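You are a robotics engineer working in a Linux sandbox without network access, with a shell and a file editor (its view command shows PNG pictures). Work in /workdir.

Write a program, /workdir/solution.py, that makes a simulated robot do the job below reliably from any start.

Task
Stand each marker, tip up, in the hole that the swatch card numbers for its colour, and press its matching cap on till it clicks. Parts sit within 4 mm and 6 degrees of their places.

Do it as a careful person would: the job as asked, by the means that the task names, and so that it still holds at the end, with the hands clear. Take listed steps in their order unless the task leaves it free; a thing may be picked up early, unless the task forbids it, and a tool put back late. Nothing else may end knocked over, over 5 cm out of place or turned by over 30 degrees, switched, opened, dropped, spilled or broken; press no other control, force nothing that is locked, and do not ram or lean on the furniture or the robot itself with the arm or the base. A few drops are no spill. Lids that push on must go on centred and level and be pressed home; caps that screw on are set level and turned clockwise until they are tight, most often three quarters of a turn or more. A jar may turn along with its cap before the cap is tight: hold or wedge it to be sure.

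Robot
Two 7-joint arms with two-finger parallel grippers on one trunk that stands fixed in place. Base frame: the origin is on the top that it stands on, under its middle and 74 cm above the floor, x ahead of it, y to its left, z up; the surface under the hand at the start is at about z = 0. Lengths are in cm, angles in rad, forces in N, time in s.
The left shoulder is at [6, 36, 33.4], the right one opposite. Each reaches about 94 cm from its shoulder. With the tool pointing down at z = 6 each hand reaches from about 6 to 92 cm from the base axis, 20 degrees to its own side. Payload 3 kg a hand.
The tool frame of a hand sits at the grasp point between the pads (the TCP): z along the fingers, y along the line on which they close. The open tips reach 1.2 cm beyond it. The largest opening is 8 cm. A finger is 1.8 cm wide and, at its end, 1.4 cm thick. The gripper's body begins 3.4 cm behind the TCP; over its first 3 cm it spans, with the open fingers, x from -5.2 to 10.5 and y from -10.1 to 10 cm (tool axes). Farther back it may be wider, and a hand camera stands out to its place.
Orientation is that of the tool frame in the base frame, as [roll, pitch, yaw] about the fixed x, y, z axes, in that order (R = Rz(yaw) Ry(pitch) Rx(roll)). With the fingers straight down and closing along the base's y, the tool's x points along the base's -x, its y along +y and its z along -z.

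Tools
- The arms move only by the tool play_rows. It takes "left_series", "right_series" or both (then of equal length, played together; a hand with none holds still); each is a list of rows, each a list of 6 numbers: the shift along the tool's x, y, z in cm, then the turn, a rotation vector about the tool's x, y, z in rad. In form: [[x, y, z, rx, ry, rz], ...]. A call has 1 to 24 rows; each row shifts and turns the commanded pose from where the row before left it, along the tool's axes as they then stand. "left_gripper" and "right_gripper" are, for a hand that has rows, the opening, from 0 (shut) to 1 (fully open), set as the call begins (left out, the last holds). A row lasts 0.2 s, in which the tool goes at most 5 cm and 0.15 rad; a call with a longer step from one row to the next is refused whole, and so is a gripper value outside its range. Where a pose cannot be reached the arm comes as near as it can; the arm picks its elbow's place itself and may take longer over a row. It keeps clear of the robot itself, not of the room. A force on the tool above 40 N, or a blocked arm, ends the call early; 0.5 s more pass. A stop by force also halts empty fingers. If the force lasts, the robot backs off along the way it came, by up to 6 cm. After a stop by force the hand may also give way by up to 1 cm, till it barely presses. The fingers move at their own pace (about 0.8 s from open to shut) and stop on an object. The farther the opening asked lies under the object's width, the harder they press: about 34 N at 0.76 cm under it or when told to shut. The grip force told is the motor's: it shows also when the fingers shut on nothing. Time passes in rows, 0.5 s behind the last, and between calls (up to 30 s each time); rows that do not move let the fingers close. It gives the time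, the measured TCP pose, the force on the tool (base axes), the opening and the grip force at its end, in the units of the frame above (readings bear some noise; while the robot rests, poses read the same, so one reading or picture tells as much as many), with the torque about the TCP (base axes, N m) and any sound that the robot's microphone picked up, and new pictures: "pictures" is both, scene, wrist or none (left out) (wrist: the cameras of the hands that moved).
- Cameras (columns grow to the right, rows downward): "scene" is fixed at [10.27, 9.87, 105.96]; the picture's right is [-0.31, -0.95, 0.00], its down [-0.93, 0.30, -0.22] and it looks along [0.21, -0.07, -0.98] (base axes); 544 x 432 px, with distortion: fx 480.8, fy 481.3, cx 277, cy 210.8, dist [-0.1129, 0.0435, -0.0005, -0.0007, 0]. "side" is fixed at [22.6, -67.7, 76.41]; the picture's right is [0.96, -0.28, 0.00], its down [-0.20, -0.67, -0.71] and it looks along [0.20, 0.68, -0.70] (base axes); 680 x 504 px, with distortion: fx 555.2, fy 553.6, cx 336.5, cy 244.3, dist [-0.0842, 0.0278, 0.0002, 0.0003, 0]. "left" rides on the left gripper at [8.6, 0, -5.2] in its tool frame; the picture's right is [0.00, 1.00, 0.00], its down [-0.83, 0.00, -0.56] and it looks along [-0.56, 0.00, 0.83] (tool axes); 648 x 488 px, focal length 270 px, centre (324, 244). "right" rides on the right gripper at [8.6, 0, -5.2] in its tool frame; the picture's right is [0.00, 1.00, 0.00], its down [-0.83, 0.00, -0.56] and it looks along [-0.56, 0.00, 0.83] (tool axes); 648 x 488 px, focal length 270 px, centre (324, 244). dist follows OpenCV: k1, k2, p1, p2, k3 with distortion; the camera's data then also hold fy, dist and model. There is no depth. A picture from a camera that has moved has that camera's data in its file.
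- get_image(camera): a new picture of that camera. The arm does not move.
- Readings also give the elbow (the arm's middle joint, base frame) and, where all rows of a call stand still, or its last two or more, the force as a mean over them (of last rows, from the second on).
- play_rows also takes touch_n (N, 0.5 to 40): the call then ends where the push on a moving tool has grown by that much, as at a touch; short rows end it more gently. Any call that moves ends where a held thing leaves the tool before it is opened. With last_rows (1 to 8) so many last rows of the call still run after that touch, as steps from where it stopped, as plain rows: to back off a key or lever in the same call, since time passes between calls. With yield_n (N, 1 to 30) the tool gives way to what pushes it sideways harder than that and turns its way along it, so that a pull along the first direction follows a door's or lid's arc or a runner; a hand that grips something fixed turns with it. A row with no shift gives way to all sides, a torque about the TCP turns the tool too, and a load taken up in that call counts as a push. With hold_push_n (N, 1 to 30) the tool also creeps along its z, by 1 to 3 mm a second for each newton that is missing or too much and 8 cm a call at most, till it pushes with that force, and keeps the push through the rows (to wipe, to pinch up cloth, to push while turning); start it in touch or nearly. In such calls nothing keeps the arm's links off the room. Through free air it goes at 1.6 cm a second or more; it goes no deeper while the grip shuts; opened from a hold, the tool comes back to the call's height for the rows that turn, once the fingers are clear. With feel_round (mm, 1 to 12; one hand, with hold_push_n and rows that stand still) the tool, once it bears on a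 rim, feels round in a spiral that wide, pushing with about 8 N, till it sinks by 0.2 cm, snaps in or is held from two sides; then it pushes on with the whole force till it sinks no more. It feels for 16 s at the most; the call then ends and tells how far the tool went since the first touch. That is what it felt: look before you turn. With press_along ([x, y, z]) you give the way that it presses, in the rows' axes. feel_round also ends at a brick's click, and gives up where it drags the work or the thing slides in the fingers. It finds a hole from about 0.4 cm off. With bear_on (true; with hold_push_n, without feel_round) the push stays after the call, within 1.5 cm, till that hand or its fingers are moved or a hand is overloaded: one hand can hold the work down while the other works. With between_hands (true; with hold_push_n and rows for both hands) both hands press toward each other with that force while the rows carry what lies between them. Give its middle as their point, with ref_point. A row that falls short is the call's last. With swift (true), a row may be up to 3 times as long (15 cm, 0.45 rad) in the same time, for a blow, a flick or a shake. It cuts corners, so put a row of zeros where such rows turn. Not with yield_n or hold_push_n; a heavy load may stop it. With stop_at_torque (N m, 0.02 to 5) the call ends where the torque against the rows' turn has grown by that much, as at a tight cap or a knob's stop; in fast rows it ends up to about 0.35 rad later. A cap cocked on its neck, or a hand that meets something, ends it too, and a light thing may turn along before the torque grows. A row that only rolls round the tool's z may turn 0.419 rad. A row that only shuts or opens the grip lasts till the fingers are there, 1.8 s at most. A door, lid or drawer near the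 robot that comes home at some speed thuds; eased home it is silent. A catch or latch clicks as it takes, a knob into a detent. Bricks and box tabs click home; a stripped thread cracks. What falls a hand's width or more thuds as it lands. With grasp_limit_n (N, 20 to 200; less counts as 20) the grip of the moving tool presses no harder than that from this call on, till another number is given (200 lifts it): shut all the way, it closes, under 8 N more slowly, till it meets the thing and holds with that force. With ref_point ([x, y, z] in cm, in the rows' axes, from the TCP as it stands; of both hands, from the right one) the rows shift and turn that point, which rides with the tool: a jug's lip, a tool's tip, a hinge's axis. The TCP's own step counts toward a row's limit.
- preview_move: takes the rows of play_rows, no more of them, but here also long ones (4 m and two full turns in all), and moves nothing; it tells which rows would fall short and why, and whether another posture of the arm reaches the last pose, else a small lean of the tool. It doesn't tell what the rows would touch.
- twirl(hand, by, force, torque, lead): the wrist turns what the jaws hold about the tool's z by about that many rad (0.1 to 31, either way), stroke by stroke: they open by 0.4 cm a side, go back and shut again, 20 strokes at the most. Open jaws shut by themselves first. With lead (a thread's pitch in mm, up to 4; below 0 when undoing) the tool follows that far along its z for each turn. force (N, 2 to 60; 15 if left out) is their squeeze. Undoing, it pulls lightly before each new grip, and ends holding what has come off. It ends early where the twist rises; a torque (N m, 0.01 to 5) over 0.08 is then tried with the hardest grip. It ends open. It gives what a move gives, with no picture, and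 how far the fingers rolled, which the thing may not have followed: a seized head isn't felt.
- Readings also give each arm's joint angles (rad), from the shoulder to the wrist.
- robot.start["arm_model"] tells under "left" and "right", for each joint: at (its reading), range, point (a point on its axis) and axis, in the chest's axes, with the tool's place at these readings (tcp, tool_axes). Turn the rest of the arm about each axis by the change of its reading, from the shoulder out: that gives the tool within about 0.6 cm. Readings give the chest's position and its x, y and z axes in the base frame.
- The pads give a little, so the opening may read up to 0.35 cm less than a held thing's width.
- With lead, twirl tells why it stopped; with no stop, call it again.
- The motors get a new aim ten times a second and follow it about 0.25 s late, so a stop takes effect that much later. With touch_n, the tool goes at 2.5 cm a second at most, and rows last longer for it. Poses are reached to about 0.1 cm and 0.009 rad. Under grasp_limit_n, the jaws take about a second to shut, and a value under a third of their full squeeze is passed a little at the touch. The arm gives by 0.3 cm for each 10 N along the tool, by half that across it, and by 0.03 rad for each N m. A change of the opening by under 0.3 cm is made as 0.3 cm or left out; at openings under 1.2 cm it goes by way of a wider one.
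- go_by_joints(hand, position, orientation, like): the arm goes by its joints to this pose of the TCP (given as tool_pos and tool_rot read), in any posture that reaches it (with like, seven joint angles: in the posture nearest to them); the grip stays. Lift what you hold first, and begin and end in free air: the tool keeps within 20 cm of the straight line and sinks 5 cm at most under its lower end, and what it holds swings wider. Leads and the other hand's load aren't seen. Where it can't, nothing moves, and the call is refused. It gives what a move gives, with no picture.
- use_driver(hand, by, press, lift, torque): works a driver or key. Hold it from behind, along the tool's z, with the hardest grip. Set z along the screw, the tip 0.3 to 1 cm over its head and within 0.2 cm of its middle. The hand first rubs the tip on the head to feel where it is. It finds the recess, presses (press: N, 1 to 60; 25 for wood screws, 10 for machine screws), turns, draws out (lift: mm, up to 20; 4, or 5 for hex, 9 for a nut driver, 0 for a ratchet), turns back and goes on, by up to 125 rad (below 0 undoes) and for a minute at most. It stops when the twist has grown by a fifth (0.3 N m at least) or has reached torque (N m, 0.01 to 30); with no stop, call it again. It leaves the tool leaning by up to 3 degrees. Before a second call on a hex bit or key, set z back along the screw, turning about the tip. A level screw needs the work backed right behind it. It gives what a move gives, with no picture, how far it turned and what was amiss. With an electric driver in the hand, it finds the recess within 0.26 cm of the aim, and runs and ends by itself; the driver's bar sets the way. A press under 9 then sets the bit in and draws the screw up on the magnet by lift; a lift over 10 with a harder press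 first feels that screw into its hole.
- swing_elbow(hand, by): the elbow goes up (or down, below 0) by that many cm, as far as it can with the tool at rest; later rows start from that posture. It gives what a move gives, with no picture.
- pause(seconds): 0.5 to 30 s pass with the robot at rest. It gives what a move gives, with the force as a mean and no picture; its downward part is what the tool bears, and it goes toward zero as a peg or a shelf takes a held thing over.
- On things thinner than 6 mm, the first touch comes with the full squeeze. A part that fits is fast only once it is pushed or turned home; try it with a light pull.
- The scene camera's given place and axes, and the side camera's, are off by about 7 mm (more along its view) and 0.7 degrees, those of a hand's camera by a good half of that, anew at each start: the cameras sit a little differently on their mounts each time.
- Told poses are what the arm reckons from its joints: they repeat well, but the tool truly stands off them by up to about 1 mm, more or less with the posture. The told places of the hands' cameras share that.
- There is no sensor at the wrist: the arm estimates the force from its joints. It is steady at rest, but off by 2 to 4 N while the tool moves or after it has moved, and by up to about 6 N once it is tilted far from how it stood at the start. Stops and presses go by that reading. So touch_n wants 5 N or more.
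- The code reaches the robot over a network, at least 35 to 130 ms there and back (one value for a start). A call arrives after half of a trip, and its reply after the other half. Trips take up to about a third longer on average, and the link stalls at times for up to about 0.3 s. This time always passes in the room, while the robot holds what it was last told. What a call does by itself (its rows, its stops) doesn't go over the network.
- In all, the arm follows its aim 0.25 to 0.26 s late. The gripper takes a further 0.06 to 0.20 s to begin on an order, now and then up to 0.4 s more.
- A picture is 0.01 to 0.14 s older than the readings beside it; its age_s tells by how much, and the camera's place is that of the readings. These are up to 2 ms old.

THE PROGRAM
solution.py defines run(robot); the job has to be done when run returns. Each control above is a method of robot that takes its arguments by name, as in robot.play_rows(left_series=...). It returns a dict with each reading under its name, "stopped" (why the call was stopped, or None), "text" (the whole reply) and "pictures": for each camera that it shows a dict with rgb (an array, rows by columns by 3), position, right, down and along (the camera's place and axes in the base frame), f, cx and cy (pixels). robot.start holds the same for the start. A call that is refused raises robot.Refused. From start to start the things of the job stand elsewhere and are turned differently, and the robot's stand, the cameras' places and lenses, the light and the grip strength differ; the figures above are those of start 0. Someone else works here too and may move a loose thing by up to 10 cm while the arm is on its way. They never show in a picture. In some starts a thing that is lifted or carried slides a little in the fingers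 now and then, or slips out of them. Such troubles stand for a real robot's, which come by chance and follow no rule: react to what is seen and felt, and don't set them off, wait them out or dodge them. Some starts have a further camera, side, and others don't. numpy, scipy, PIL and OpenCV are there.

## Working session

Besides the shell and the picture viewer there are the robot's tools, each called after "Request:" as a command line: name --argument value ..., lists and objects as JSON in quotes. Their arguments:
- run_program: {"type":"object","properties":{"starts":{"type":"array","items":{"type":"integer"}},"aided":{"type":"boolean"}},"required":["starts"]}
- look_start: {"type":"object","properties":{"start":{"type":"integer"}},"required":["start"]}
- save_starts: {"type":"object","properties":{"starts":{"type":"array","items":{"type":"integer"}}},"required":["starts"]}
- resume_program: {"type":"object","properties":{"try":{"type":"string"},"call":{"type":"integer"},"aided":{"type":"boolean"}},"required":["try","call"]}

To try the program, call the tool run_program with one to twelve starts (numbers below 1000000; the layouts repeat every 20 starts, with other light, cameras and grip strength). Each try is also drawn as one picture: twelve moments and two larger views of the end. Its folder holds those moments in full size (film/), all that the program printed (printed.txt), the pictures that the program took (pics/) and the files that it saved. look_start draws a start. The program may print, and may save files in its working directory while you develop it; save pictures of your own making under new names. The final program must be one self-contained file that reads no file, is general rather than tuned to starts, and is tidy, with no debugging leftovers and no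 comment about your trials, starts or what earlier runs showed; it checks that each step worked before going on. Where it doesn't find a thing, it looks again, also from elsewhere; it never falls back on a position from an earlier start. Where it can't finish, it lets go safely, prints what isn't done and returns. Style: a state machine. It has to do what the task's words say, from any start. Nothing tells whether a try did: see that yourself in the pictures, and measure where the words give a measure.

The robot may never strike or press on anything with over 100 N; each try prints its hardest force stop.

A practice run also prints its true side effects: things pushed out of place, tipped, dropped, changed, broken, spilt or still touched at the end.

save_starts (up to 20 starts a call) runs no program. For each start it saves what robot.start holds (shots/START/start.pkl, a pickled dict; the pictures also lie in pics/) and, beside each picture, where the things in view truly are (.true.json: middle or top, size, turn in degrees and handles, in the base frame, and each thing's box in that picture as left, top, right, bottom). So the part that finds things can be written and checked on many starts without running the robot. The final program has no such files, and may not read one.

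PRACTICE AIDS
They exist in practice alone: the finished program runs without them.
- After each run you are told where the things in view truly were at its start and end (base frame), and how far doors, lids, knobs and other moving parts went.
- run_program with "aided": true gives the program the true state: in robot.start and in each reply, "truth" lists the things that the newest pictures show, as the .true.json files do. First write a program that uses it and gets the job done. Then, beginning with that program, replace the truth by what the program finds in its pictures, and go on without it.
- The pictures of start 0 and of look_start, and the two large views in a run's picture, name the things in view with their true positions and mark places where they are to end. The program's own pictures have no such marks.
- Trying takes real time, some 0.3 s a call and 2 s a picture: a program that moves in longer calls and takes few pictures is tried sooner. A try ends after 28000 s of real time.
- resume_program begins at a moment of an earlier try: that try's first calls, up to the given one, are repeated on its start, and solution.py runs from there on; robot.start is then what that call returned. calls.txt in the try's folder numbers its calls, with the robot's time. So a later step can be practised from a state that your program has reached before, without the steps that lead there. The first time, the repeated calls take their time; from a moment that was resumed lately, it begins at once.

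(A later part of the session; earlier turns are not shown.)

```bash
cd /workdir && cat src/c_view.py src/d_parts.py
```

```text
# ---------------------------------------------------------------- pictures

def box_corners(low, high):
    return np.array(list(product(*zip(low, high))), float)


def finger_boxes(opening):
    """One finger as boxes (low and high corner) in the tool frame, from tip to root."""
    half = opening / 2
    return [((-0.9, half, -0.8), (0.9, half + 1.45, 1.2)),
            ((-0.95, half + 0.2, -1.6), (0.95, half + 2.1, -0.8)),
            ((-1.05, half + 0.6, -3.4), (1.05, half + 2.7, -1.6))]


def sample(image, uv):
    """The image, interpolated at these pixel places."""
    flat = np.asarray(uv, np.float32).reshape(-1, 2)
    rows = np.resize(flat, (len(flat) // 1024 + 1, 1024, 2))
    values = cv2.remap(image, rows, None, cv2.INTER_LINEAR, borderMode=cv2.BORDER_REPLICATE)
    return values.reshape(-1, *image.shape[2:])[:len(flat)].reshape(*uv.shape[:-1], *image.shape[2:])


def plane_grid(centre, half_u, half_v, cell, u=(1, 0, 0), v=(0, 1, 0)):
    """Points of a rectangle round centre; rows run along u, columns along v."""
    a = np.arange(-round(half_u / cell), round(half_u / cell) + 1) * cell
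    b = np.arange(-round(half_v / cell), round(half_v / cell) + 1) * cell
    return centre + a[:, None, None] * np.asarray(u) + b[None, :, None] * np.asarray(v)


def blobs(mask, least):
    """The pixel indices of each connected patch of the mask that has so many pixels."""
    count, labels, stats, _ = cv2.connectedComponentsWithStats(mask.astype(np.uint8))
    return [np.nonzero(labels == i) for i in range(1, count) if stats[i, cv2.CC_STAT_AREA] >= least]


def disc(radius):
    size = 2 * int(round(radius)) + 1
    return cv2.getStructuringElement(cv2.MORPH_ELLIPSE, (size, size))


class View:
    """A picture from a hand camera, with the place that it was taken from."""

    def __init__(self, arm):
        picture = arm.picture()
        self.arm = arm
        self.raw = cv2.GaussianBlur(np.asarray(picture["rgb"], np.float32), (0, 0), 0.6)
        self.told_eye = np.array(picture["position"], float)
        axes = np.column_stack([picture["right"], picture["down"], picture["along"]])
        self.told_rot = Rotation.from_matrix(axes).as_matrix()
        self.focal = picture["f"]
        self.middle = np.array([picture["cx"], picture["cy"]]) - 0.5
        self.tool_pos, self.tool_rot, self.opening = arm.pos, arm.rot, arm.width
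        self.calibrate()

    def place(self, mount):
        self.eye = self.told_eye + self.told_rot @ mount[:3]
        self.rot = self.told_rot @ Rotation.from_rotvec(mount[3:]).as_matrix()

    def calibrate(self):
        """Apply what is known of the camera by now."""
        self.place(self.arm.mount)
        self.rgb = self.raw * self.arm.gains.astype(np.float32)
        fingers = np.zeros(self.raw.shape[:2], np.uint8)
        for (low, high), side in product(finger_boxes(self.opening), (1, -1)):
            corners = self.tool_pos + (box_corners(low, high) * [1, side, 1]) @ self.tool_rot.T
            cv2.fillConvexPoly(fingers, cv2.convexHull(self.project(corners).astype(np.int32)), 1)
        fingers[-26:] = 1
        self.unblocked = 1 - cv2.dilate(fingers, disc(3)).astype(np.float32)
        self.unblocked[:2] = self.unblocked[:, :2] = self.unblocked[:, -2:] = 0

    def project(self, points):
        local = (points - self.eye) @ self.rot
        return self.middle + self.focal * local[..., :2] / np.maximum(local[..., 2:], 0.05)

    def rays(self, uv):
        flat = (uv - self.middle) / self.focal
        return unit(np.concatenate([flat, np.ones_like(flat[..., :1])], axis=-1) @ self.rot.T)

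    def at_height(self, uv, z):
        rays = self.rays(uv)
        return self.eye + rays * (z - self.eye[2]) / np.minimum(rays[..., 2:], -1e-3)

    def shows(self, points):
        """Which of these points are in the picture and not behind the fingers."""
        return sample(self.unblocked, self.project(points)) > 0.99

    def colours(self, points):
        return sample(self.rgb, self.project(points))

    def steepness(self, points):
        """The sine of the angle at which the camera looks down on these points."""
        return -unit(points - self.eye)[..., 2]


def hue_and_saturation(rgb):
    """Hue in degrees, and saturation from 0 to 1."""
    red, green, blue = np.moveaxis(rgb, -1, 0)
    hue = np.degrees(np.arctan2(np.sqrt(3) * (green - blue), 2 * red - green - blue)) % 360
    top = rgb.max(axis=-1)
    return hue, (top - rgb.min(axis=-1)) / (top + 4)


def hue_gap(a, b):
    return (a - b + 180) % 360 - 180


def ramp(value, low, high):
    return np.clip((value - low) / (high - low), 0, 1)


def wooden(rgb):
    hue, saturation = hue_and_saturation(rgb)
    return (np.abs(hue_gap(hue, 35)) < 9) & (saturation > 0.17)


# ---------------------------------------------------------------- the block's holes

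HOLE_COUNT = 8
HOLE_RADIUS = 0.72
HOLE_DEPTH = 3.6
BLOCK_HEIGHT = 4.2
MAT_THICKNESS = 1.1


def hole_response(view, grid, cell):
    """How much each point of a level grid looks like the middle of a dark hole in a light top."""
    red = view.colours(grid)[..., 0]
    radius = HOLE_RADIUS / cell
    core = cv2.dilate(red, disc(0.62 * radius))
    ring = disc(1.6 * radius).astype(np.float32)
    ring -= cv2.copyMakeBorder(disc(1.2 * radius), *[(len(ring) - len(disc(1.2 * radius))) // 2] * 4, cv2.BORDER_CONSTANT)
    rim = cv2.filter2D(red, -1, ring / ring.sum())
    return np.clip(1 - core / (rim + 1), 0, 1) * view.shows(grid)


def find_holes(view):
    """The holes' rough places, in an order of rows, from a view of the whole work place; or None."""
    cell, top = 0.1, BLOCK_HEIGHT + MAT_THICKNESS
    grid = plane_grid(np.array([view.eye[0] - 8, view.eye[1], top]), 26, 36, cell)
    response = cv2.GaussianBlur(hole_response(view, grid, cell), (0, 0), 1.5)
    hue, saturation = hue_and_saturation(view.colours(grid))
    warm = (np.abs(hue_gap(hue, 35)) < 20) & (saturation > 0.22)
    response *= cv2.blur(warm.astype(np.float32), (33, 33)) > 0.7
    peaks = (response == cv2.dilate(response, disc(2.5 / cell))) & (response > 0.15)
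    points, strength = grid[peaks], response[peaks]
    points = points[np.argsort(-strength)[:HOLE_COUNT + 3]]
    for middle in points:
        group = points[np.linalg.norm(points - middle, axis=1) < 12][:HOLE_COUNT]
        if len(group) < HOLE_COUNT:
            continue
        spread = group - group.mean(axis=0)
        along, across = np.linalg.svd(spread)[2][:2]
        rows = np.argsort(spread @ across).reshape(2, -1)
        if np.ptp((spread @ across)[rows], axis=1).max() < 0.8:
            return np.concatenate([group[row[np.argsort(spread[row] @ along)]] for row in rows])
    return None


def spot_holes(view, holes, reach=1.0):
    """Where the picture shows holes that are expected within reach of these places: {index: pixel}."""
    cell = 0.08
    seen = [i for i, hole in enumerate(holes)
            if view.steepness(hole) > 0.35 and view.shows(plane_grid(hole, 1, 1, 1)).all()]
    if not seen:
        return {}
    edge = int(1.3 / cell)
    grids = [plane_grid(holes[i], reach + 1.3, reach + 1.3, cell) for i in seen]
    total = sum(hole_response(view, grid, cell) for grid in grids)[edge:-edge, edge:-edge]
    best = np.unravel_index(cv2.GaussianBlur(total, (0, 0), 1.5).argmax(), total.shape)
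    spokes, radii = direction(np.arange(0, 360, 10.0)), np.arange(0.3, 1.15, 0.025)
    found = {}
    for i, grid in zip(seen, grids):
        centre = grid[best[0] + edge, best[1] + edge]
        for _ in range(3):
            red = view.colours(centre + spokes[:, None] * radii[:, None])[..., 0]
            rise = cv2.GaussianBlur(np.gradient(red, axis=1), (0, 0), sigmaX=2.0, sigmaY=0.1)
            rim, weights = radii[rise.argmax(axis=1)], np.ones(len(spokes))
            terms = np.column_stack([spokes[:, :2], weights])
            for _ in range(5):
                fit = np.linalg.lstsq(terms * weights[:, None], rim * weights, rcond=None)[0]
                misfit = np.abs(terms @ fit - rim)
                weights = 1 / (1 + (misfit / 0.05) ** 2)
            centre = centre + [fit[0], fit[1], 0]
        dark = np.median(red[:, :6]) < 0.75 * np.median(red[:, -6:])
        if dark and abs(fit[2] - HOLE_RADIUS) < 0.14 and np.quantile(misfit, 0.75) < 0.06:
            found[i] = view.project(centre)
    return found


def calibrate_cameras(views, holes):
    """Fit the cameras' mounts and the holes' places to all views. The holes, or None if they disagree."""
    arms = list(dict.fromkeys(view.arm for view in views))
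    likely = np.tile([0.5, 0.5, 0.8, 0.01, 0.01, 0.01], len(arms))

    def unpack(x):
        for arm, mount in zip(arms, x[:len(likely)].reshape(-1, 6)):
            arm.mount = mount
        for view in views:
            view.place(view.arm.mount)
        return np.column_stack([x[len(likely):-1].reshape(-1, 2), np.full(len(holes), x[-1])])

    def errors(x):
        points = unpack(x)
        misses = [view.project(points[list(spots)]) - list(spots.values())
                  for view, spots in zip(views, sightings) if spots]
        return np.concatenate([np.concatenate(misses).ravel(), 0.5 * x[:len(likely)] / likely])

    for reach in (1.2, 0.4):
        sightings = [spot_holes(view, holes, reach) for view in views]
        if any(sum(len(s) >= 4 for v, s in zip(views, sightings) if v.arm is arm) < 3 for arm in arms):
            return None
        start = np.concatenate([*(arm.mount for arm in arms), holes[:, :2].ravel(), holes[:1, 2]])
        fit = least_squares(errors, start, loss="soft_l1", x_scale="jac")
        holes = unpack(fit.x)
    return holes if np.median(np.abs(fit.fun)) < 0.8 else None


# ---------------------------------------------------------------- markers and caps in pictures

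class Colour(namedtuple("Colour", "hue saturation")):
    def match(self, rgb, spread=8.5):
        """From 0 to 1: how well these pixels fit the colour."""
        hue, saturation = hue_and_saturation(rgb)
        near = np.exp(-(hue_gap(hue, self.hue) / spread) ** 4)
        return near * ramp(saturation, 0.4 * self.saturation, 0.68 * self.saturation)

    def as_seen(self, rgb):
        """The colour as these pixels of a part show it, since shade tints it."""
        own = rgb[self.match(rgb, 26) > 0.5]
        if len(own) < 3:
            return self
        hue, saturation = hue_and_saturation(own)
        return Colour(self.hue + np.median(hue_gap(hue, self.hue)), np.median(saturation))


def neutral(rgb):
    return 1 - ramp(hue_and_saturation(rgb)[1], 0.14, 0.28)


class Axis(namedtuple("Axis", "end way")):
    """Where a part is: the end that goes down (a marker's tail, a cap's mouth) and the way to its other end."""

    def at(self, station):
        return self.end + np.asarray(station)[..., None] * self.way

    def in_frame(self, pos, rot):
        return Axis((self.end - pos) @ rot, self.way @ rot)

    def from_frame(self, pos, rot):
        return Axis(pos + rot @ self.end, rot @ self.way)


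# sides: (station, radius, kind of edge, section) along the outline.  rims: (station, radius, kind, +1 where it
# faces the far end).  skin, white, around: (station, sideways) of spots that show its colour, are white, are off it.
Shape = namedtuple("Shape", "name length radius profile sides rims skin white around anchor turn_step")
PAINT, WHITE, STEP = range(3)
SECTIONS = 3


def marker_shape(hidden=0.0):
    """A marker, without what lies below the hidden station."""
    profile = np.array([(0, 0.45), (0.2, 0.58), (2.95, 0.58), (3.0, 0.66), (10.7, 0.66), (10.75, 0.48), (12.1, 0.48),
                        (12.95, 0.32), (13.0, 0.24), (14.3, 0.04)])
    stations = [*np.arange(0.4, 2.8, 0.3), *np.arange(3.4, 10.5, 0.7), *np.arange(11.0, 12.9, 0.3), 13.25, 13.5, 13.75]
    sides = [(s, np.interp(s, *profile.T), PAINT, np.searchsorted((3, 10.7), s)) for s in stations]
    rims = [(0.0, 0.45, PAINT, -1), (2.97, 0.6, STEP, -1), (10.72, 0.6, STEP, 1), (12.95, 0.29, STEP, 1)]
    skin = [*product((0.4, 1.0, 1.7, 2.4), (-0.35, 0, 0.35)), *product((11.1, 11.7, 12.3), (-0.2, 0.2)), (12.7, 0)]
    around = [*product((0.5, 2, 4, 7, 10), (-1.15, 1.15)), *product((13.2, 13.7), (-0.65, 0.65)),
              *product((-0.5, -0.9, 14.8), (-0.3, 0.3))]
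    sides, rims, skin, around = ([spot for spot in spots if not hidden or spot[0] > hidden] for spots in (sides, rims, skin, around))
    return Shape("marker", 14.3, 0.62, profile, np.array(sides), rims, np.array(skin), None, np.array(around), 1.5, 3.0)


def cap_shape():
    profile = np.array([(0, 0.7), (4.6, 0.7)])
    sides = [(s, 0.7, WHITE, 0) for s in np.arange(0.25, 1.6, 0.25)] + [(s, 0.7, PAINT, 1) for s in np.arange(2.1, 4.4, 0.25)]
    rims = [(0.0, 0.69, WHITE, -1), (1.8, 0.7, PAINT, -1), (4.57, 0.55, PAINT, 1)]
    skin = [*product((2.2, 2.7, 3.2, 3.7, 4.2), (-0.4, 0, 0.4))]
    white = [*product((0.4, 0.9, 1.4), (-0.35, 0, 0.35))]
    around = [*product((2.2, 3.2, 4.2), (-1.15, 1.15)), *product((5.15, 5.5), (-0.3, 0.3))]
    return Shape("cap", 4.6, 0.7, profile, np.array(sides), rims, np.array(skin), np.array(white), np.array(around), 3.2, 10.0)


MARKER, MARKER_IN_HOLE, CAP = marker_shape(), marker_shape(HOLE_DEPTH + 1), cap_shape()


def look_at(view, spots, ends, ways):
    """The colours at these spots of a shape, for each of its axes, and which of them the view shows."""
    ends, ways = np.atleast_2d(ends), np.atleast_2d(ways)
    sideways = unit(np.cross(ways, view.eye - ends))
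    uv = view.project(ends[:, None] + spots[:, :1] * ways[:, None] + spots[:, 1:] * sideways[:, None])
    return sample(view.rgb, uv), sample(view.unblocked, uv)


def likeness(view, shape, colour, ends, ways):
    """From 0 to 1 for each of these axes: how much the picture looks as if the part were there."""
    def mean(values, seen, unseen):
        return ((values * seen).sum(axis=1) + 0.2 * unseen * (1 - seen).sum(axis=1)) / (0.8 * seen + 0.2).sum(axis=1)

    skin, skin_seen = look_at(view, shape.skin, ends, ways)
    around, around_seen = look_at(view, shape.around, ends, ways)
    score = mean(colour.match(skin), skin_seen, 0) * (1 - mean(colour.match(around), around_seen, 0.3)) ** 2
    if shape.white is not None:
        white, white_seen = look_at(view, shape.white, ends, ways)
        shade = np.median(skin.min(axis=-1), axis=1)[:, None] + 15
        bright = ramp(white.mean(axis=-1), shade, 1.35 * np.maximum(shade, np.median(around.mean(axis=-1), axis=1)[:, None]))
        score *= 0.1 + 0.9 * mean(neutral(white) * (0.4 + 0.6 * bright), white_seen, 0)
    return score


def search_picture(view, shape, colour, grid):
    """The best guess at a lying part whose coloured end is at one of these points: (likeness, axis)."""
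    seeds = grid[(colour.match(view.colours(grid)) > 0.5) & view.shows(grid)]
    if not len(seeds):
        return 0.0, None
    seeds = seeds[::1 + len(seeds) // 400]
    ways = np.tile(direction(np.arange(0, 360, shape.turn_step)), (len(seeds), 1))
    ends = np.repeat(seeds, len(ways) // len(seeds), axis=0) - shape.anchor * ways
    scores = likeness(view, shape, colour, ends, ways)
    best = scores.argmax()
    return scores[best], Axis(ends[best], ways[best])


def outline(view, shape, axis):
    """The edges that a part shows: stations, offsets from its axis, kinds, sections and outward normals in the picture."""
    to_eye = view.eye - axis.end
    eye_station = to_eye @ axis.way
    facing = to_eye - eye_station * axis.way
    distance, facing = max(np.linalg.norm(facing), 1.0), unit(facing)
    beside = np.cross(axis.way, facing)
    edges = []
    for (station, radius, kind, section), side in product(shape.sides, (1, -1)):
        lean = radius / distance
        offset = radius * (lean * facing + side * np.sqrt(1 - lean ** 2) * beside)
        edges.append((station, offset, kind, int(section), axis.way, side * beside))
    for (station, radius, kind, faces), angle in product(shape.rims, np.radians([-45, -22, 0, 22, 45])):
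        end_on = kind == PAINT and min(station, shape.length - station) < 0.2 and (eye_station - station) * faces > 0
        front = -facing if end_on else facing
        offset = radius * (np.cos(angle) * front + np.sin(angle) * beside)
        edges.append((station, offset, kind, -1, np.cos(angle) * beside - np.sin(angle) * front, faces * axis.way))
    stations, offsets, kinds, sections, tangents, outwards = map(np.array, zip(*edges))
    points = axis.at(stations) + offsets
    uv = view.project(points)
    normals = unit(view.project(points + 0.01 * tangents) - uv)[:, ::-1] * [1, -1]
    normals *= np.sign(((view.project(points + 0.01 * outwards) - uv) * normals).sum(axis=1))[:, None]
    seen = view.shows(points)
    return stations[seen], offsets[seen], kinds[seen], sections[seen], normals[seen]


def palette(view, shape, colour, axis):
    """A part's colour in this view, and the brightness of its white band."""
    skin, seen = look_at(view, shape.skin, *axis)
    white = 255.0 if shape.white is None else np.quantile(look_at(view, shape.white, *axis)[0].mean(axis=-1), 0.6)
    return colour.as_seen(skin[seen > 0.5]), white + 1


def trace_edges(view, colour, white, uv, normals, kinds, reach):
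    """Look along each normal for the edge that belongs there: its place and a weight from 0 to 1."""
    steps = np.arange(-reach - 4, reach + 4.1, 0.5)
    line = uv[:, None] + steps[:, None] * normals[:, None]
    along = normals[:, None, ::-1] * [1, -1]
    rgb = sum(sample(view.rgb, line + k * along) for k in (-1.2, 0, 1.2)) / 3
    tone = np.sqrt(rgb + 4)
    change = np.linalg.norm(tone[:, 2:] - tone[:, :-2], axis=-1)[:, 7:-7]
    light = rgb.mean(axis=-1) / white
    band = (1 - ramp(hue_and_saturation(rgb)[1], 0.22, 0.36)) * ramp(light, 0.5, 0.7) * ramp(light, 1.7, 1.4)
    own = np.where((kinds == WHITE)[:, None], band, colour.match(rgb, 11))
    own = cv2.blur(own.astype(np.float32), (5, 1))
    inside, outside = np.maximum(own[:, 3:-13], own[:, :-16]), own[:, 13:-3]
    jump = np.abs(np.log((light[:, :-16] + 0.02) / (light[:, 16:] + 0.02)))
    gate = np.choose(kinds.astype(int)[:, None], [np.maximum(inside - outside, 0), inside, inside * ramp(jump, 0.95, 0.7)])
    score = change * gate * np.exp(-0.5 * (steps[8:-8] / (reach + 1)) ** 2)
    rows, best = np.arange(len(uv)), score[:, 1:-1].argmax(axis=1) + 1
    for _ in range(2):
        best = np.clip(best + np.argmax([change[rows, best + k] for k in (-1, 0, 1)], axis=0) - 1, 1, change.shape[1] - 2)
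    before, peak, after = (change[rows, best + k] for k in (-1, 0, 1))
    fine = np.clip(0.5 * (after - before) / np.maximum(2 * peak - before - after, 1e-3), -0.5, 0.5)
    return uv + (steps[8:-8][best] + 0.5 * fine)[:, None] * normals, ramp(score.max(axis=1), 0.1, 0.6)


def fit_outline(views, shape, colour, axis, beliefs, doubt):
    """Fit a part's outline to the views, from a guess that is within doubt cm.

    A belief (station, way, value, tolerance) says where a point of its axis lies along some way.
    Gives the axis and the share of the outline that the pictures bear out.
    """
    support, extras = 0.0, 3 + SECTIONS
    for share in (1.0, 0.6, 0.3, 0.12, 0.0, 0.0):
        traces = []
        for view in views:
            stations, offsets, kinds, sections, normals = outline(view, shape, axis)
            if len(stations) < 6:
                continue
            scale = view.focal / np.linalg.norm(axis.at(shape.length / 2) - view.eye)
            uv, reach = view.project(axis.at(stations) + offsets), np.ceil(2 + share * doubt * scale)
            found, weights = trace_edges(view, *palette(view, shape, colour, axis), uv, normals, kinds, reach)
            # Each view may sit a little off, and blur, facets and gleams make its edges look a little wide or narrow.
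            biases = np.column_stack([normals, kinds != STEP, sections[:, None] == np.arange(SECTIONS)])
            biases *= [*[0.04 * scale if len(views) > 1 else 0.01] * 2, 0.35, *[0.04 * scale] * SECTIONS]
            traces.append((view, stations, offsets, normals, found, biases, weights, kinds))
        if not traces:
            return axis, 0.0
        start = axis
        swings = np.linalg.svd(start.way[None])[2][1:]

        def moved(x):
            return Axis(start.end + x[:3], unit(start.way + x[3:5] @ swings / shape.length))

        def errors(x):
            trial = moved(x)
            misses = [((view.project(trial.at(stations) + offsets) - found) * normals).sum(axis=1) + biases @ extra
                      for (view, stations, offsets, normals, found, biases, *_), extra in zip(traces, x[5:].reshape(-1, extras))]
            doubts = [(trial.at(station) @ way - value) / tolerance for station, way, value, tolerance in beliefs]
            return np.concatenate([*misses, x[:5] / 20, x[5:], doubts])

        x = np.zeros(5 + extras * len(traces))
        strength, kinds = (np.concatenate([trace[i] for trace in traces]) for i in (6, 7))
        error, count = errors(x), len(strength)
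        slopes = np.array([errors(x + step) - error for step in 1e-3 * np.eye(len(x))]).T / 1e-3
        for spread in np.geomspace(1.5 * reach - 2, 0.8, 8):
            weights = np.ones(len(error))
            weights[:count] = np.sqrt(strength) / (1 + (error[:count] / spread) ** 2) / 0.9
            x -= np.linalg.lstsq(slopes * weights[:, None], error * weights, rcond=None)[0]
            error = errors(x)
        axis = moved(x)
        borne_out = np.minimum(2 * strength, 1) * (np.abs(error[:count]) < 1.3)
        support = float(np.average(borne_out, weights=np.where(kinds == STEP, 0.3, 1)))
    return axis, support
```

```bash
cd /workdir && cat src/f_plan.py src/g_find.py
```

```text
# ---------------------------------------------------------------- planning

# Half of the hand as boxes in the tool frame: body, plug, camera, its stalk, wrist and its bulge.
HAND_BOXES = [((-2.15, 0, -10.5), (2.15, 10.5, -3.25)), ((-5.4, 0, -8.3), (-2, 2.1, -4.2)),
              ((7.0, 0, -8.6), (11.1, 1.6, -4.6)), ((2, 0, -10.2), (8.2, 0.8, -6.8)),
              ((-4.8, 0, -28), (4.8, 4.8, -10.8)), ((-3.4, 0, -16.7), (3.4, 10, -11.3))]
PLENTY = 3.0                # clearance beyond which more is no better
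COMFORTABLE = 0.55
TIGHTEST = 0.12
HOVER = 6.5                 # above a grasp, for the last look
JOINT_LEEWAY = np.array([0.2, 0.2, 0.2, 0.09, 0.3, 0.2, 0.3])
RELEASE_GAP = 0.45          # between each finger and a part that has been let go
CAP_SEAT = 10.75            # the station on a marker that its cap's mouth comes down to
REACH_ACROSS = 22.0         # how far an arm works beyond the middle of the block

# grip: where the part will be in the tool frame.  width: what the shut fingers should read.
Grasp = namedtuple("Grasp", "arm pose opening grip width")


class Part:
    """A marker or a cap, and what is known of it."""

    def __init__(self, shape, colour, hole, marker=None):
        self.shape, self.colour, self.hole, self.marker = shape, colour, hole, marker
        self.axis = None
        self.sure = False       # its place is known well enough to reach for it
        self.flat = False       # known to lie level
        self.home = False       # standing in its hole, or pressed on its marker
        self.judged = None      # the axis for which can_wait was worked out
        self.can_wait = True
        self.tries = 0
        self.failures = []      # (grasp, distance): grasps like it within that distance are not tried again

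    def failed_with(self, grasp):
        return any(grasp.arm is old.arm and np.linalg.norm(grasp.pose.pos - old.pose.pos) < distance
                   and abs(grasp.pose.az - old.pose.az) < 8 and abs(grasp.pose.tilt - old.pose.tilt) < 10
                   for old, distance in self.failures)

    def points(self, axis=None):
        """Points on its surface."""
        axis = axis or self.axis
        stations = np.linspace(0, self.shape.length, int(self.shape.length / 0.45) + 1)
        ring = direction(np.arange(0, 360, 45.0))[:, :2] @ np.linalg.svd(axis.way[None])[2][1:]
        radii = np.interp(stations, *self.shape.profile.T)
        return (axis.at(stations)[:, None] + radii[:, None, None] * ring).reshape(-1, 3)


def box_gap(local, boxes):
    """The least distance from points in the tool frame to boxes that stand for both of its halves."""
    x, y, z = local[:, 0], np.abs(local[:, 1]), local[:, 2]
    least = PLENTY ** 2
    for low, high in boxes:
        near = np.nonzero((z > low[2] - PLENTY) & (z < high[2] + PLENTY) & (y < high[1] + PLENTY))[0]
        squares = sum(np.maximum(np.maximum(a - v[near], v[near] - b), 0) ** 2 for v, a, b in zip((x, y, z), low, high))
        least = squares.min(initial=least)
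    return float(np.sqrt(least))


@cache
def hand_model(opening):
    """The fingers as boxes, with the space between their tips, and all corners of the hand."""
    (low, high), *roots = finger_boxes(opening)
    fingers = [((low[0], 0, low[2]), high), *roots]
    half = np.concatenate([box_corners(*box) for box in fingers + HAND_BOXES])
    return fingers, np.concatenate([half, half * [1, -1, 1]])


def line_gap(points, start, end):
    span = end - start
    shares = np.clip((points - start) @ span / (span @ span), 0, 1)
    return np.linalg.norm(points - start - shares[:, None] * span, axis=1).min()


def finger_reach(lean):
    """How far the fingertips reach below the TCP when they lean by this much."""
    return 1.2 * np.cos(np.radians(lean)) + 0.9 * abs(np.sin(np.radians(lean)))


def grasp_across(part, axis, station, lean, bite, gap, skew=0.0, side=-1):
    """Fingers on either side of a lying part, bite cm below its axis; the camera is towards its end on this side."""
    toward = side * axis.way
    above = axis.at(station) + (finger_reach(lean) - bite) * unit(UP - axis.way[2] * axis.way)
    pose = Pose(above, heading_of(toward), lean + np.degrees(np.arcsin(toward[2])))
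    width = 2 * part.shape.radius
    opening = 1.4 / np.cos(np.radians(skew)) + 2 * abs(np.tan(np.radians(skew))) + 2 * gap
    return Grasp(None, pose._replace(az=pose.az + skew), opening, axis.in_frame(pose.pos, pose.rot), width)


def grasp_by_ends(part, axis, lean, shift, gap, side):
    """Fingers on the two ends of a lying cap, shift cm off its axis."""
    az = heading_of(axis.way) + 90 * side
    pose = Pose(axis.at(CAP.length / 2) + (finger_reach(lean) - 0.55) * UP + shift * direction(az), az, lean)
    return Grasp(None, pose, CAP.length + 2 * gap, axis.in_frame(pose.pos, pose.rot), CAP.length)


def choices(make, **options):
    """(cost, thing) for each mix of the options, cheapest first. An option maps its values to their costs."""
    mixes = sorted(product(*(option.items() for option in options.values())), key=lambda mix: sum(c for _, c in mix))
    for mix in mixes:
        yield sum(cost for _, cost in mix), make(**{name: value for name, (value, _) in zip(options, mix)})


def working_grasps(part, axis):
    """Grasps from which the hand can swing the part upright, with the camera looking at its lower end."""
    if part.shape is MARKER:
        return choices(partial(grasp_across, part, axis), lean={40: 0, 45: 0.1, 33: 0.15, 26: 0.4},
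                       station={10.4: 0, 10.9: 0.05, 9.4: 0.2, 8.3: 0.3, 7.2: 0.4},
                       bite={0.9: 0, 0.7: 0.1, 0.48: 0.3}, gap={0.7: 0, 0.4: 0.25})
    return choices(partial(grasp_across, part, axis), lean={38: 0, 32: 0.08, 45: 0.12, 25: 0.3},
                   station={3.3: 0, 3.7: 0.05, 2.8: 0.15}, bite={0.55: 0, 0.42: 0.25}, gap={0.55: 0, 0.3: 0.25},
                   skew={0: 0, -10: 0.35, 10: 0.35})


def moving_grasps(part, axis):
    """Grasps that will do to lay a part down elsewhere."""
    length, leans, sides = part.shape.length, {0: 0, -15: 0.05, 15: 0.05, 30: 0.15, -25: 0.15, 42: 0.3}, {-1: 0, 1: 0}
    across = choices(partial(grasp_across, part, axis), lean=leans, side=sides, bite={0.53: 0, 0.38: 0.3},
                     station={0.5 * length: 0, 0.25 * length: 0.15, 0.75 * length: 0.15}, gap={0.55: 0, 0.3: 0.25},
                     skew={0: 0, -18: 0.3, 18: 0.3, -35: 0.6, 35: 0.6})
    if part.shape is MARKER or abs(axis.way[2]) > 0.12:
        return across
    by_ends = choices(partial(grasp_by_ends, part, axis), lean=leans, side=sides,
                      shift={0: 0.2, -0.45: 0.45, 0.45: 0.45}, gap={0.6: 0, 0.3: 0.25})
    return merge(across, by_ends, key=lambda choice: choice[0])


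def cheapest(candidates, room, accept, least=TIGHTEST):
    """What accept makes of the best candidate that it takes; tight room counts as a cost."""
    waiting = []
    for count, (cost, thing) in enumerate(chain(candidates, [(np.inf, None)])):
        while waiting and waiting[0][0] <= cost:
            result = accept(heappop(waiting)[2])
            if result is not None:
                return result
        gap = room(thing) if thing is not None else 0.0
        if gap >= least:
            heappush(waiting, (cost + 2.5 * max(COMFORTABLE - gap, 0), count, thing))
    return None


def upright_pose(grip, end, az):
    """The pose that holds a part upright with its lower end there."""
    tilt = np.degrees(np.arctan2(grip.way[0], -grip.way[2]))
    return Pose(end - tool_frame(az, tilt) @ grip.end, az, tilt)


def lying_pose(grip, axis):
    """The pose that lays a held part along this level axis."""
    crosswise = abs(grip.way[1]) < 0.7
    tilt = np.degrees(np.arctan(grip.way[2] / grip.way[0])) if crosswise else 0.0
    az = heading_of(axis.way) - heading_of(tool_frame(0, tilt) @ grip.way)
    return Pose(axis.end - tool_frame(az, tilt) @ grip.end, az, tilt)


class Planner:
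    """Finds grasps, places and ways that keep clear of the work place and the parts."""

    def __init__(self, place, arms, parts):
        self.place, self.arms, self.parts = place, arms, parts
        for arm in arms:
            arm.elbow_limit = max(arm.elbow_limit, (arm.side * place.mat[:, 1]).max() + ROOM_BESIDE_MAT - 9)

    def seat(self, part):
        """Where a part belongs."""
        foot = self.place.holes[part.hole] - HOLE_DEPTH * UP
        return Axis(foot + (CAP_SEAT * UP if part.shape is CAP else 0), UP)

    def depth(self, part):
        """0 for the row of holes near the robot, 1 for the far one."""
        return int((self.place.holes[part.hole] - self.place.middle) @ self.place.axes[0] > 0)

    def turn(self, part):
        """When a part is due: the near row's markers, their caps, the far row's markers, their caps."""
        return 2 * self.depth(part) + (part.shape is CAP)

    def obstacles(self, *without, turn=0):
        """Points on everything but these parts, as it is now or will be by a later turn."""
        clouds = [self.place.points]
        for part in self.parts:
            axis = self.seat(part) if self.turn(part) < turn and not part.home else part.axis
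            if axis is not None and part not in without:
                clouds.append(part.points(axis))
        return np.concatenate(clouds)

    def room(self, pose, opening, cloud, held=None):
        """The least clearance of the hand, and of what it holds (the ends of its axis, in the tool frame)."""
        rot = pose.rot
        fingers, corners = hand_model(round(opening, 1))
        corners = pose.pos + corners @ rot.T
        height = (corners[:, 2] - self.place.floor(corners)).min()
        if height < 0.1 or self.place.walls(corners).min() < 0:
            return 0.0
        local = (cloud - pose.pos) @ rot
        local = local[(np.abs(local[:, 1]) < 14) & (np.abs(local[:, 0] - 3) < 12)] if held is None else local
        gap = min(box_gap(local, fingers + HAND_BOXES), height + 0.45)
        return gap if held is None else min(gap, line_gap(local, *held) - 0.7)

    def reach(self, arm, pose, cloud):
        """The pose as this arm takes it, or None where it can't or its wrist has no room."""
        pose = arm.wound(pose)
        joints = arm.posture(pose) if arm.side * (self.place.middle[1] - pose.pos[1]) < REACH_ACROSS else None
        if joints is None or (arm.leeway(joints) < JOINT_LEEWAY).any():
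            return None
        points = arm.forward(joints)[2]
        clear = min(line_gap(cloud, points[3], points[5]), line_gap(cloud, points[5], points[6]),
                    self.place.walls(points[5:]).min())
        return pose if clear > 7 else None

    def nearest_arms(self, point):
        return sorted(self.arms, key=lambda arm: arm.side * (self.place.middle[1] - point[1]))

    def find_grasp(self, part, axis, candidates, cloud, usable, least=TIGHTEST):
        """The best of these grasps that an arm can reach and for which usable(grasp) holds."""
        own = part.points(axis)
        cloud = cloud[np.linalg.norm(cloud - axis.end, axis=1) < 42]
        reachable, heights = {}, (0, HOVER, 16) if least > TIGHTEST else (0, HOVER)

        def room(grasp):
            gap = self.room(grasp.pose, grasp.opening, cloud)
            return gap and min(gap, box_gap((own - grasp.pose.pos) @ grasp.pose.rot, HAND_BOXES))

        def accept(grasp):
            for arm in self.nearest_arms(axis.end):
                key = arm, round(grasp.pose.az), round(grasp.pose.tilt)
                if key not in reachable:
                    reachable[key] = all(self.reach(arm, grasp.pose.raised(z), cloud) for z in heights)
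                taken = grasp._replace(arm=arm, pose=arm.wound(grasp.pose))
                if reachable[key] and not part.failed_with(taken) and usable(taken):
                    return taken
            return None

        return cheapest(candidates, room, accept, least)

    def seating(self, part, arm, grip, cloud):
        """The pose in which this arm holds the part where it belongs, or None."""
        end, opening = self.seat(part).end, 2 * (part.shape.radius + RELEASE_GAP)
        turns = {0: 0, -15: 0.1, 15: 0.1, -30: 0.2, 30: 0.2, -50: 0.4, 50: 0.4, -90: 0.8, 90: 0.8, 180: 1.0}
        return cheapest(choices(lambda az: upright_pose(grip, end, az), az=turns),
                        lambda pose: self.room(pose, opening, cloud),
                        lambda pose: self.reach(arm, pose.raised(7), cloud) and self.reach(arm, pose, cloud), 0.25)

    def working_grasp(self, part, axis=None, turn=0, least=TIGHTEST):
        """A grasp from which the part can go straight to where it belongs, or None."""
        axis = axis or part.axis
        at_seat = self.obstacles(part, part.marker, turn=turn)
        at_seat = at_seat[np.linalg.norm(at_seat - self.place.middle, axis=1) < 36]
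        seatable = {}

        def usable(grasp):
            key = grasp.arm, *np.round(grasp.grip.end, 1)
            if key not in seatable:
                seatable[key] = self.seating(part, grasp.arm, grasp.grip, at_seat) is not None
            return seatable[key]

        return self.find_grasp(part, axis, working_grasps(part, axis), self.obstacles(part, turn=turn), usable, least)

    def moving_grasp(self, part, turn=0, least=TIGHTEST):
        """A grasp with which the part can be laid down in a better place, or None."""
        spots = {}

        def usable(grasp):
            key = grasp.arm, *np.round(grasp.grip.way, 1)
            if key not in spots and len(spots) < 6:
                spots[key] = self.lay_by(part, grasp.arm, grasp.grip, grasp.width, turn)
            return spots.get(key) is not None

        return self.find_grasp(part, part.axis, moving_grasps(part, part.axis), self.obstacles(part, turn=turn), usable, least)

    def can_wait(self, cap):
        """Whether there will still be room to take this cap when its turn comes."""
        turn = self.turn(cap)
        if cap.judged is None or np.linalg.norm(cap.judged.end - cap.axis.end) > 0.4:
            cap.judged = cap.axis
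            cap.can_wait = bool(self.working_grasp(cap, turn=turn, least=0.4) or self.moving_grasp(cap, turn, 0.45))
        return cap.can_wait

    def lay_by(self, part, arm, grip, width, turn=0):
        """The pose that lays the held part on a free spot of the mat where it is easy to take, or None."""
        place, shape = self.place, part.shape
        now, due = self.obstacles(part, turn=turn), self.obstacles(part, turn=self.turn(part))
        things = cKDTree(now[place.beyond(place.mat, now) < -0.3, :2])
        grid = place.level(place.mat_z + shape.radius, 1.2).reshape(-1, 3)
        off = (grid - place.middle) @ place.axes.T
        spots = []
        for heading, cost in {0: 0, 45: 1, -45: 1, 90: 1.5, -90: 1.5}.items():
            way = direction(heading)
            line = grid[:, None] + np.linspace(-0.5, 0.5, 7)[:, None] * shape.length * way
            on_mat = np.nonzero(place.beyond(place.mat, line).max(axis=1) < -1)[0]
            space = things.query(line[on_mat, :, :2])[0].min(axis=1) - shape.radius
            costs = cost + np.abs(off[on_mat, 0] - 12) / 5 + np.abs(grid[on_mat, 1] - part.axis.end[1]) / 30
            spots += [(c + max(3 - s, 0), Axis(ends[0], way)) for c, s, ends in zip(costs, space, line[on_mat]) if s > 1.3]
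        tried = 0
        for _, axis in sorted(spots, key=lambda spot: spot[0]):
            pose, usual = lying_pose(grip, axis), next(working_grasps(part, axis))[1]
            if (self.room(usual.pose.raised(0.4), usual.opening, due) < 0.7
                    or self.room(pose, width + 0.15 + 2 * RELEASE_GAP, now) < 0.5
                    or not all(self.reach(arm, pose.raised(z), now) for z in (0, 16))):
                continue
            if self.working_grasp(part, axis, self.turn(part), 0.45):
                return arm.wound(pose)
            tried += 1
            if tried > 8:
                break
        return None

    def viewpoints(self, target, distance=24.0):
        """(arm, pose) for views of target from several sides."""
        cloud = self.obstacles()
        for az, tilt in ((145, 8), (215, 8), (180, 32), (180, -8), (90, 15), (270, 15), (120, -8), (240, -8)):
            for arm, farther in product(self.nearest_arms(target), (0, 8)):
                pose = viewing_pose(target, az, tilt, distance + farther, 8)
                pose = self.room(pose, FULL_OPENING, cloud) > 2 and self.reach(arm, pose, cloud)
                if pose:
                    yield arm, pose
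                    break

    def route(self, arm, goal, cloud, held, opening):
        """Corners of a way up, across and down to goal, with the way across as low as is safe; or None.

        Close to its shoulder the arm cannot rise straight, so the way may also slant outwards.
        """
        start, outwards = arm.pose, self.place.axes[0]
        joints = arm.posture(start)

        def steps(corners):
            return [pose for a, b in zip(corners, corners[1:]) for pose in a.line_to(b, 2.5, 0.15)]

        def clear(corners, least):
            return all(self.room(pose, opening, cloud, held) > least for pose in steps(corners))

        for slants, detour in product(((0, 0), (10, 0), (0, 10), (10, 10)), (None, 13, 19)):
            attempts = 0
            for z in max(start.pos[2], goal.pos[2]) + np.arange(0, 32, 4):
                first, last = (pose.at_height(z).shifted(slant * outwards) for pose, slant in zip((start, goal), slants))
                across = [first, last]
                if detour:
                    via = first.towards(last, 0.5)
                    short = max((self.place.middle - via.pos) @ outwards + detour, 0)
                    across.insert(1, via.shifted(short * outwards)._replace(tilt=0.0))
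                slanted = [leg for leg, slant in zip(([start, first], [last, goal]), slants) if slant]
                if clear(across, 2.0) and all(clear(leg, 0.8) for leg in slanted):
                    poses = steps([start, *across, goal])
                    if len(arm.track(arm.joints if joints is None else joints, poses, True)) == len(poses):
                        return across
                    attempts += 1
                    if attempts == 3:
                        break
        return None


# ---------------------------------------------------------------- keeping track of the parts

WELL_SUPPORTED = 0.55

# flat: it is known to lie level on the surface under it.  stereo: it was seen from two sides.
Sighting = namedtuple("Sighting", "axis support flat stereo")


def in_sight(view, shape, axis):
    return view.shows(axis.at(np.linspace(0, shape.length, 5))).mean() > 0.9 and view.steepness(axis.end) > 0.55


def behind(view, points, part):
    """Which of these points the view sees in line with a part."""
    ends = view.project(part.axis.at(np.array([-0.3, part.shape.length + 0.3])))
    offsets, span = view.project(points) - ends[0], ends[1] - ends[0]
    shares = np.clip(offsets @ span / max(span @ span, 1), 0, 1)
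    width = 1.1 * view.focal / np.linalg.norm(part.axis.at(part.shape.length) - view.eye)
    return np.linalg.norm(offsets - shares[..., None] * span, axis=-1) < width


def unclaimed(place, part, view, points):
    """Which of these points could show the part's colour because it is there, and for no other reason."""
    free = view.shows(points) & (view.steepness(points) > 0.55) & ~on_card(place.card, view, points)
    return free & ~behind(view, points, part.marker) if part.marker and part.marker.axis else free


def level_guesses(place, part, views):
    """Where the part may be lying, going by single views; the likeliest first."""
    low, high = (place.level(z, 0.35).reshape(-1, 3) for z in (place.mat_z + 0.8, place.middle[2] + 0.7))
    grid = np.concatenate([low, high[place.beyond(place.block, high) < 2]])
    found = [search_picture(view, part.shape, part.colour, grid[unclaimed(place, part, view, grid)]) for view in views]
    axes = [axis for score, axis in sorted(found, key=lambda guess: -guess[0])[:3] if score > 0.3]
    return axes + [Axis(axis.at(MARKER.length), -axis.way) for axis in axes[:2] if part.shape is MARKER]


def sloping_guesses(place, part, views):
    """Where the part may be leaning or standing on end, going by where the views agree on its colour."""
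    shape, cell = part.shape, 0.4
    flat = place.level(place.table_z, cell).reshape(-1, 3)
    points = np.concatenate([flat + height * UP for height in np.arange(0.4, 10.5, cell)])
    votes = np.zeros(len(points))
    for view in views:
        coloured = np.nonzero(sample(part.colour.match(view.rgb, 12).astype(np.float32), view.project(points)) > 0.5)[0]
        votes[coloured] += unclaimed(place, part, view, points[coloured])
    points = points[votes >= max(2, votes.max() - (len(views) > 2))]
    if len(points) < 4:
        return []
    crowds = cKDTree(points).query_ball_point(points, 0.6 * shape.length)
    points = points[max(crowds, key=len)]
    middle = points.mean(axis=0)
    if shape is MARKER:
        way = np.linalg.svd(points - middle, full_matrices=False)[2][0]
        middle = middle + np.quantile((points - middle) @ way, [0.02, 0.98]).mean() * way
        return [Axis(middle - side * shape.length / 2 * way, side * way) for side in (1, -1)]
    slopes = np.radians(np.arange(-90, 91, 15.0))[:, None, None]
    ways = (np.cos(slopes) * direction(np.arange(0, 360, 15.0)) + np.sin(slopes) * UP).reshape(-1, 3)
    ends = middle - shape.anchor * ways
    scores = sum(likeness(view, shape, part.colour, ends, ways) for view in views)
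    return [Axis(ends[i], ways[i]) for i in np.argsort(-scores)[:2]]


def flat_height(place, shape, axis):
    """The height of a part's axis if it lies flat about here; None where it can't."""
    line = axis.at(np.linspace(0, shape.length, 5))
    if place.beyond(place.block, line[2]) < 0:
        surface = place.middle[2]
    elif place.beyond(place.mat, line[2]) < -0.3:
        on_rails = shape is MARKER and line[2, 2] - shape.radius > place.mat_z + RAIL_HEIGHT / 2
        surface = place.mat_z + on_rails * RAIL_HEIGHT
    elif place.beyond(place.mat, line).min() > 0.4:
        surface = place.table_z
    else:
        return None
    near = np.abs(line[:, 2] - surface - shape.radius).max() < (0.5 if shape is MARKER else 1.5)
    return surface + shape.radius if near else None


def sight(place, part, views, axis):
    """Fit a loose part from a rough guess. A slope hardly shows in pictures, so flat is preferred where it fits."""
    shape, ends = part.shape, np.array([0, part.shape.length])
    for doubt, least in ((1.2, 0.0), (0.4, 0.3)):
        showing = [view for view in views if in_sight(view, shape, axis)
                   and likeness(view, shape, part.colour, *axis)[0] >= least]
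        showing = sorted(showing, key=lambda view: np.linalg.norm(view.eye - axis.end))[:4]
        if not showing:
            return Sighting(axis, 0.0, False, False)
        heights = [(station, UP, axis.at(station)[2], 1.0) for station in ends]
        axis, support = fit_outline(showing, shape, part.colour, axis, heights, doubt)
    rays = unit(np.array([view.eye for view in showing]) - axis.end)
    stereo, height = (rays @ rays.T).min() < np.cos(np.radians(14)), flat_height(place, shape, axis)
    if height is not None:
        heights = [(station, UP, height, 0.02) for station in ends]
        flat, flat_support = fit_outline(showing, shape, part.colour, axis, heights, 0.3)
        if flat_support > support - 0.15:
            return Sighting(flat, flat_support, True, stereo)
    return Sighting(axis, support, False, stereo)


def locate(place, part, views, any_slope=False):
    """Look for a loose part in these views, and bring its place up to date if it shows."""
    sightings = [sight(place, part, views, part.axis)] if part.axis else []
    for guesses in (level_guesses, sloping_guesses)[:1 + any_slope]:
        if not any(sighting.support > 0.7 and sighting.stereo for sighting in sightings):
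            sightings += [sight(place, part, views, guess) for guess in guesses(place, part, views)]
    sightings = [sighting for sighting in sightings if sighting.support > WELL_SUPPORTED]
    if sightings:
        best = max(sightings, key=lambda sighting: sighting.support + 0.15 * sighting.stereo + 0.05 * sighting.flat)
        if best.stereo or not part.sure:
            part.axis, part.flat, part.sure = best.axis, best.flat, best.stereo


def fit_resting(part, view):
    """A closer look at a part that should lie as before: (axis, support)."""
    heights = [(station, UP, part.axis.at(station)[2], 0.02) for station in (0, part.shape.length)]
    return fit_outline([view], part.shape, part.colour, part.axis, heights, 0.6)


def fit_standing(part, view, seat):
    """A marker in its hole, or the cap on it, given where it belongs: (axis, support)."""
    shape, foot, mouth = (MARKER_IN_HOLE, 0.0, HOLE_DEPTH) if part.shape is MARKER else (CAP, -CAP_SEAT, HOLE_DEPTH - CAP_SEAT)
    toward = direction(heading_of(view.eye - seat.end))
    across = np.cross(UP, toward)
    beliefs = [(station, way, seat.at(station) @ way, tolerance) for station, way, tolerance in (
        (foot, UP, 0.5), (mouth, toward, 0.04), (mouth, across, 0.08), (foot, toward, 0.02), (foot, across, 0.15))]
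    return fit_outline([view], shape, part.colour, seat, beliefs, 0.9)


def fit_held(part, view, grip):
    """Where a part is in the fingers: (grip, support). It is most likely where it was, but may have slid or swung."""
    shape, sideways = part.shape, view.tool_rot[:, 1]
    axis, pinch = grip.from_frame(view.tool_pos, view.tool_rot), -grip.end @ grip.way
    across = np.cross(axis.way, sideways)

    def swung(stations, swings):
        ways = np.multiply.outer(np.cos(swings), axis.way) + np.multiply.outer(np.sin(swings), across)
        return Axis(axis.at(pinch) - np.asarray(stations)[..., None] * ways, ways)

    def fit(station, swing, slack):
        start, far = swung(station, swing), station - 100
        beliefs = [(station, sideways, view.tool_pos @ sideways, 0.1), (far, sideways, view.tool_pos @ sideways, 1.5),
                   (station, across, start.at(station) @ across, 0.05 * slack), (far, across, start.at(far) @ across, 2 * slack ** 2),
                   (station, axis.way, start.at(station) @ axis.way, 0.3 * slack)]
        found, support = fit_outline([view], shape, part.colour, start, beliefs, 0.5)
        return found.in_frame(view.tool_pos, view.tool_rot), support

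    stayed, support = fit(pinch, 0.0, 1)
    fits, colour = [], palette(view, shape, part.colour, axis)[0]
    stations = np.arange(0.4, shape.length + 0.5, 0.1)
    for swing in np.radians(np.arange(-24, 25, 6 if shape is MARKER else 12)) if support < 0.9 else ():
        scores = likeness(view, shape, colour, *swung(stations, np.full(len(stations), swing)))
        fits.append(fit(stations[(scores - 0.02 * np.abs(stations - pinch)).argmax()], swing, 3))
    return max([(stayed, support), *fits], key=lambda fit: fit[1] + 0.1 * (fit[0] is stayed))
```

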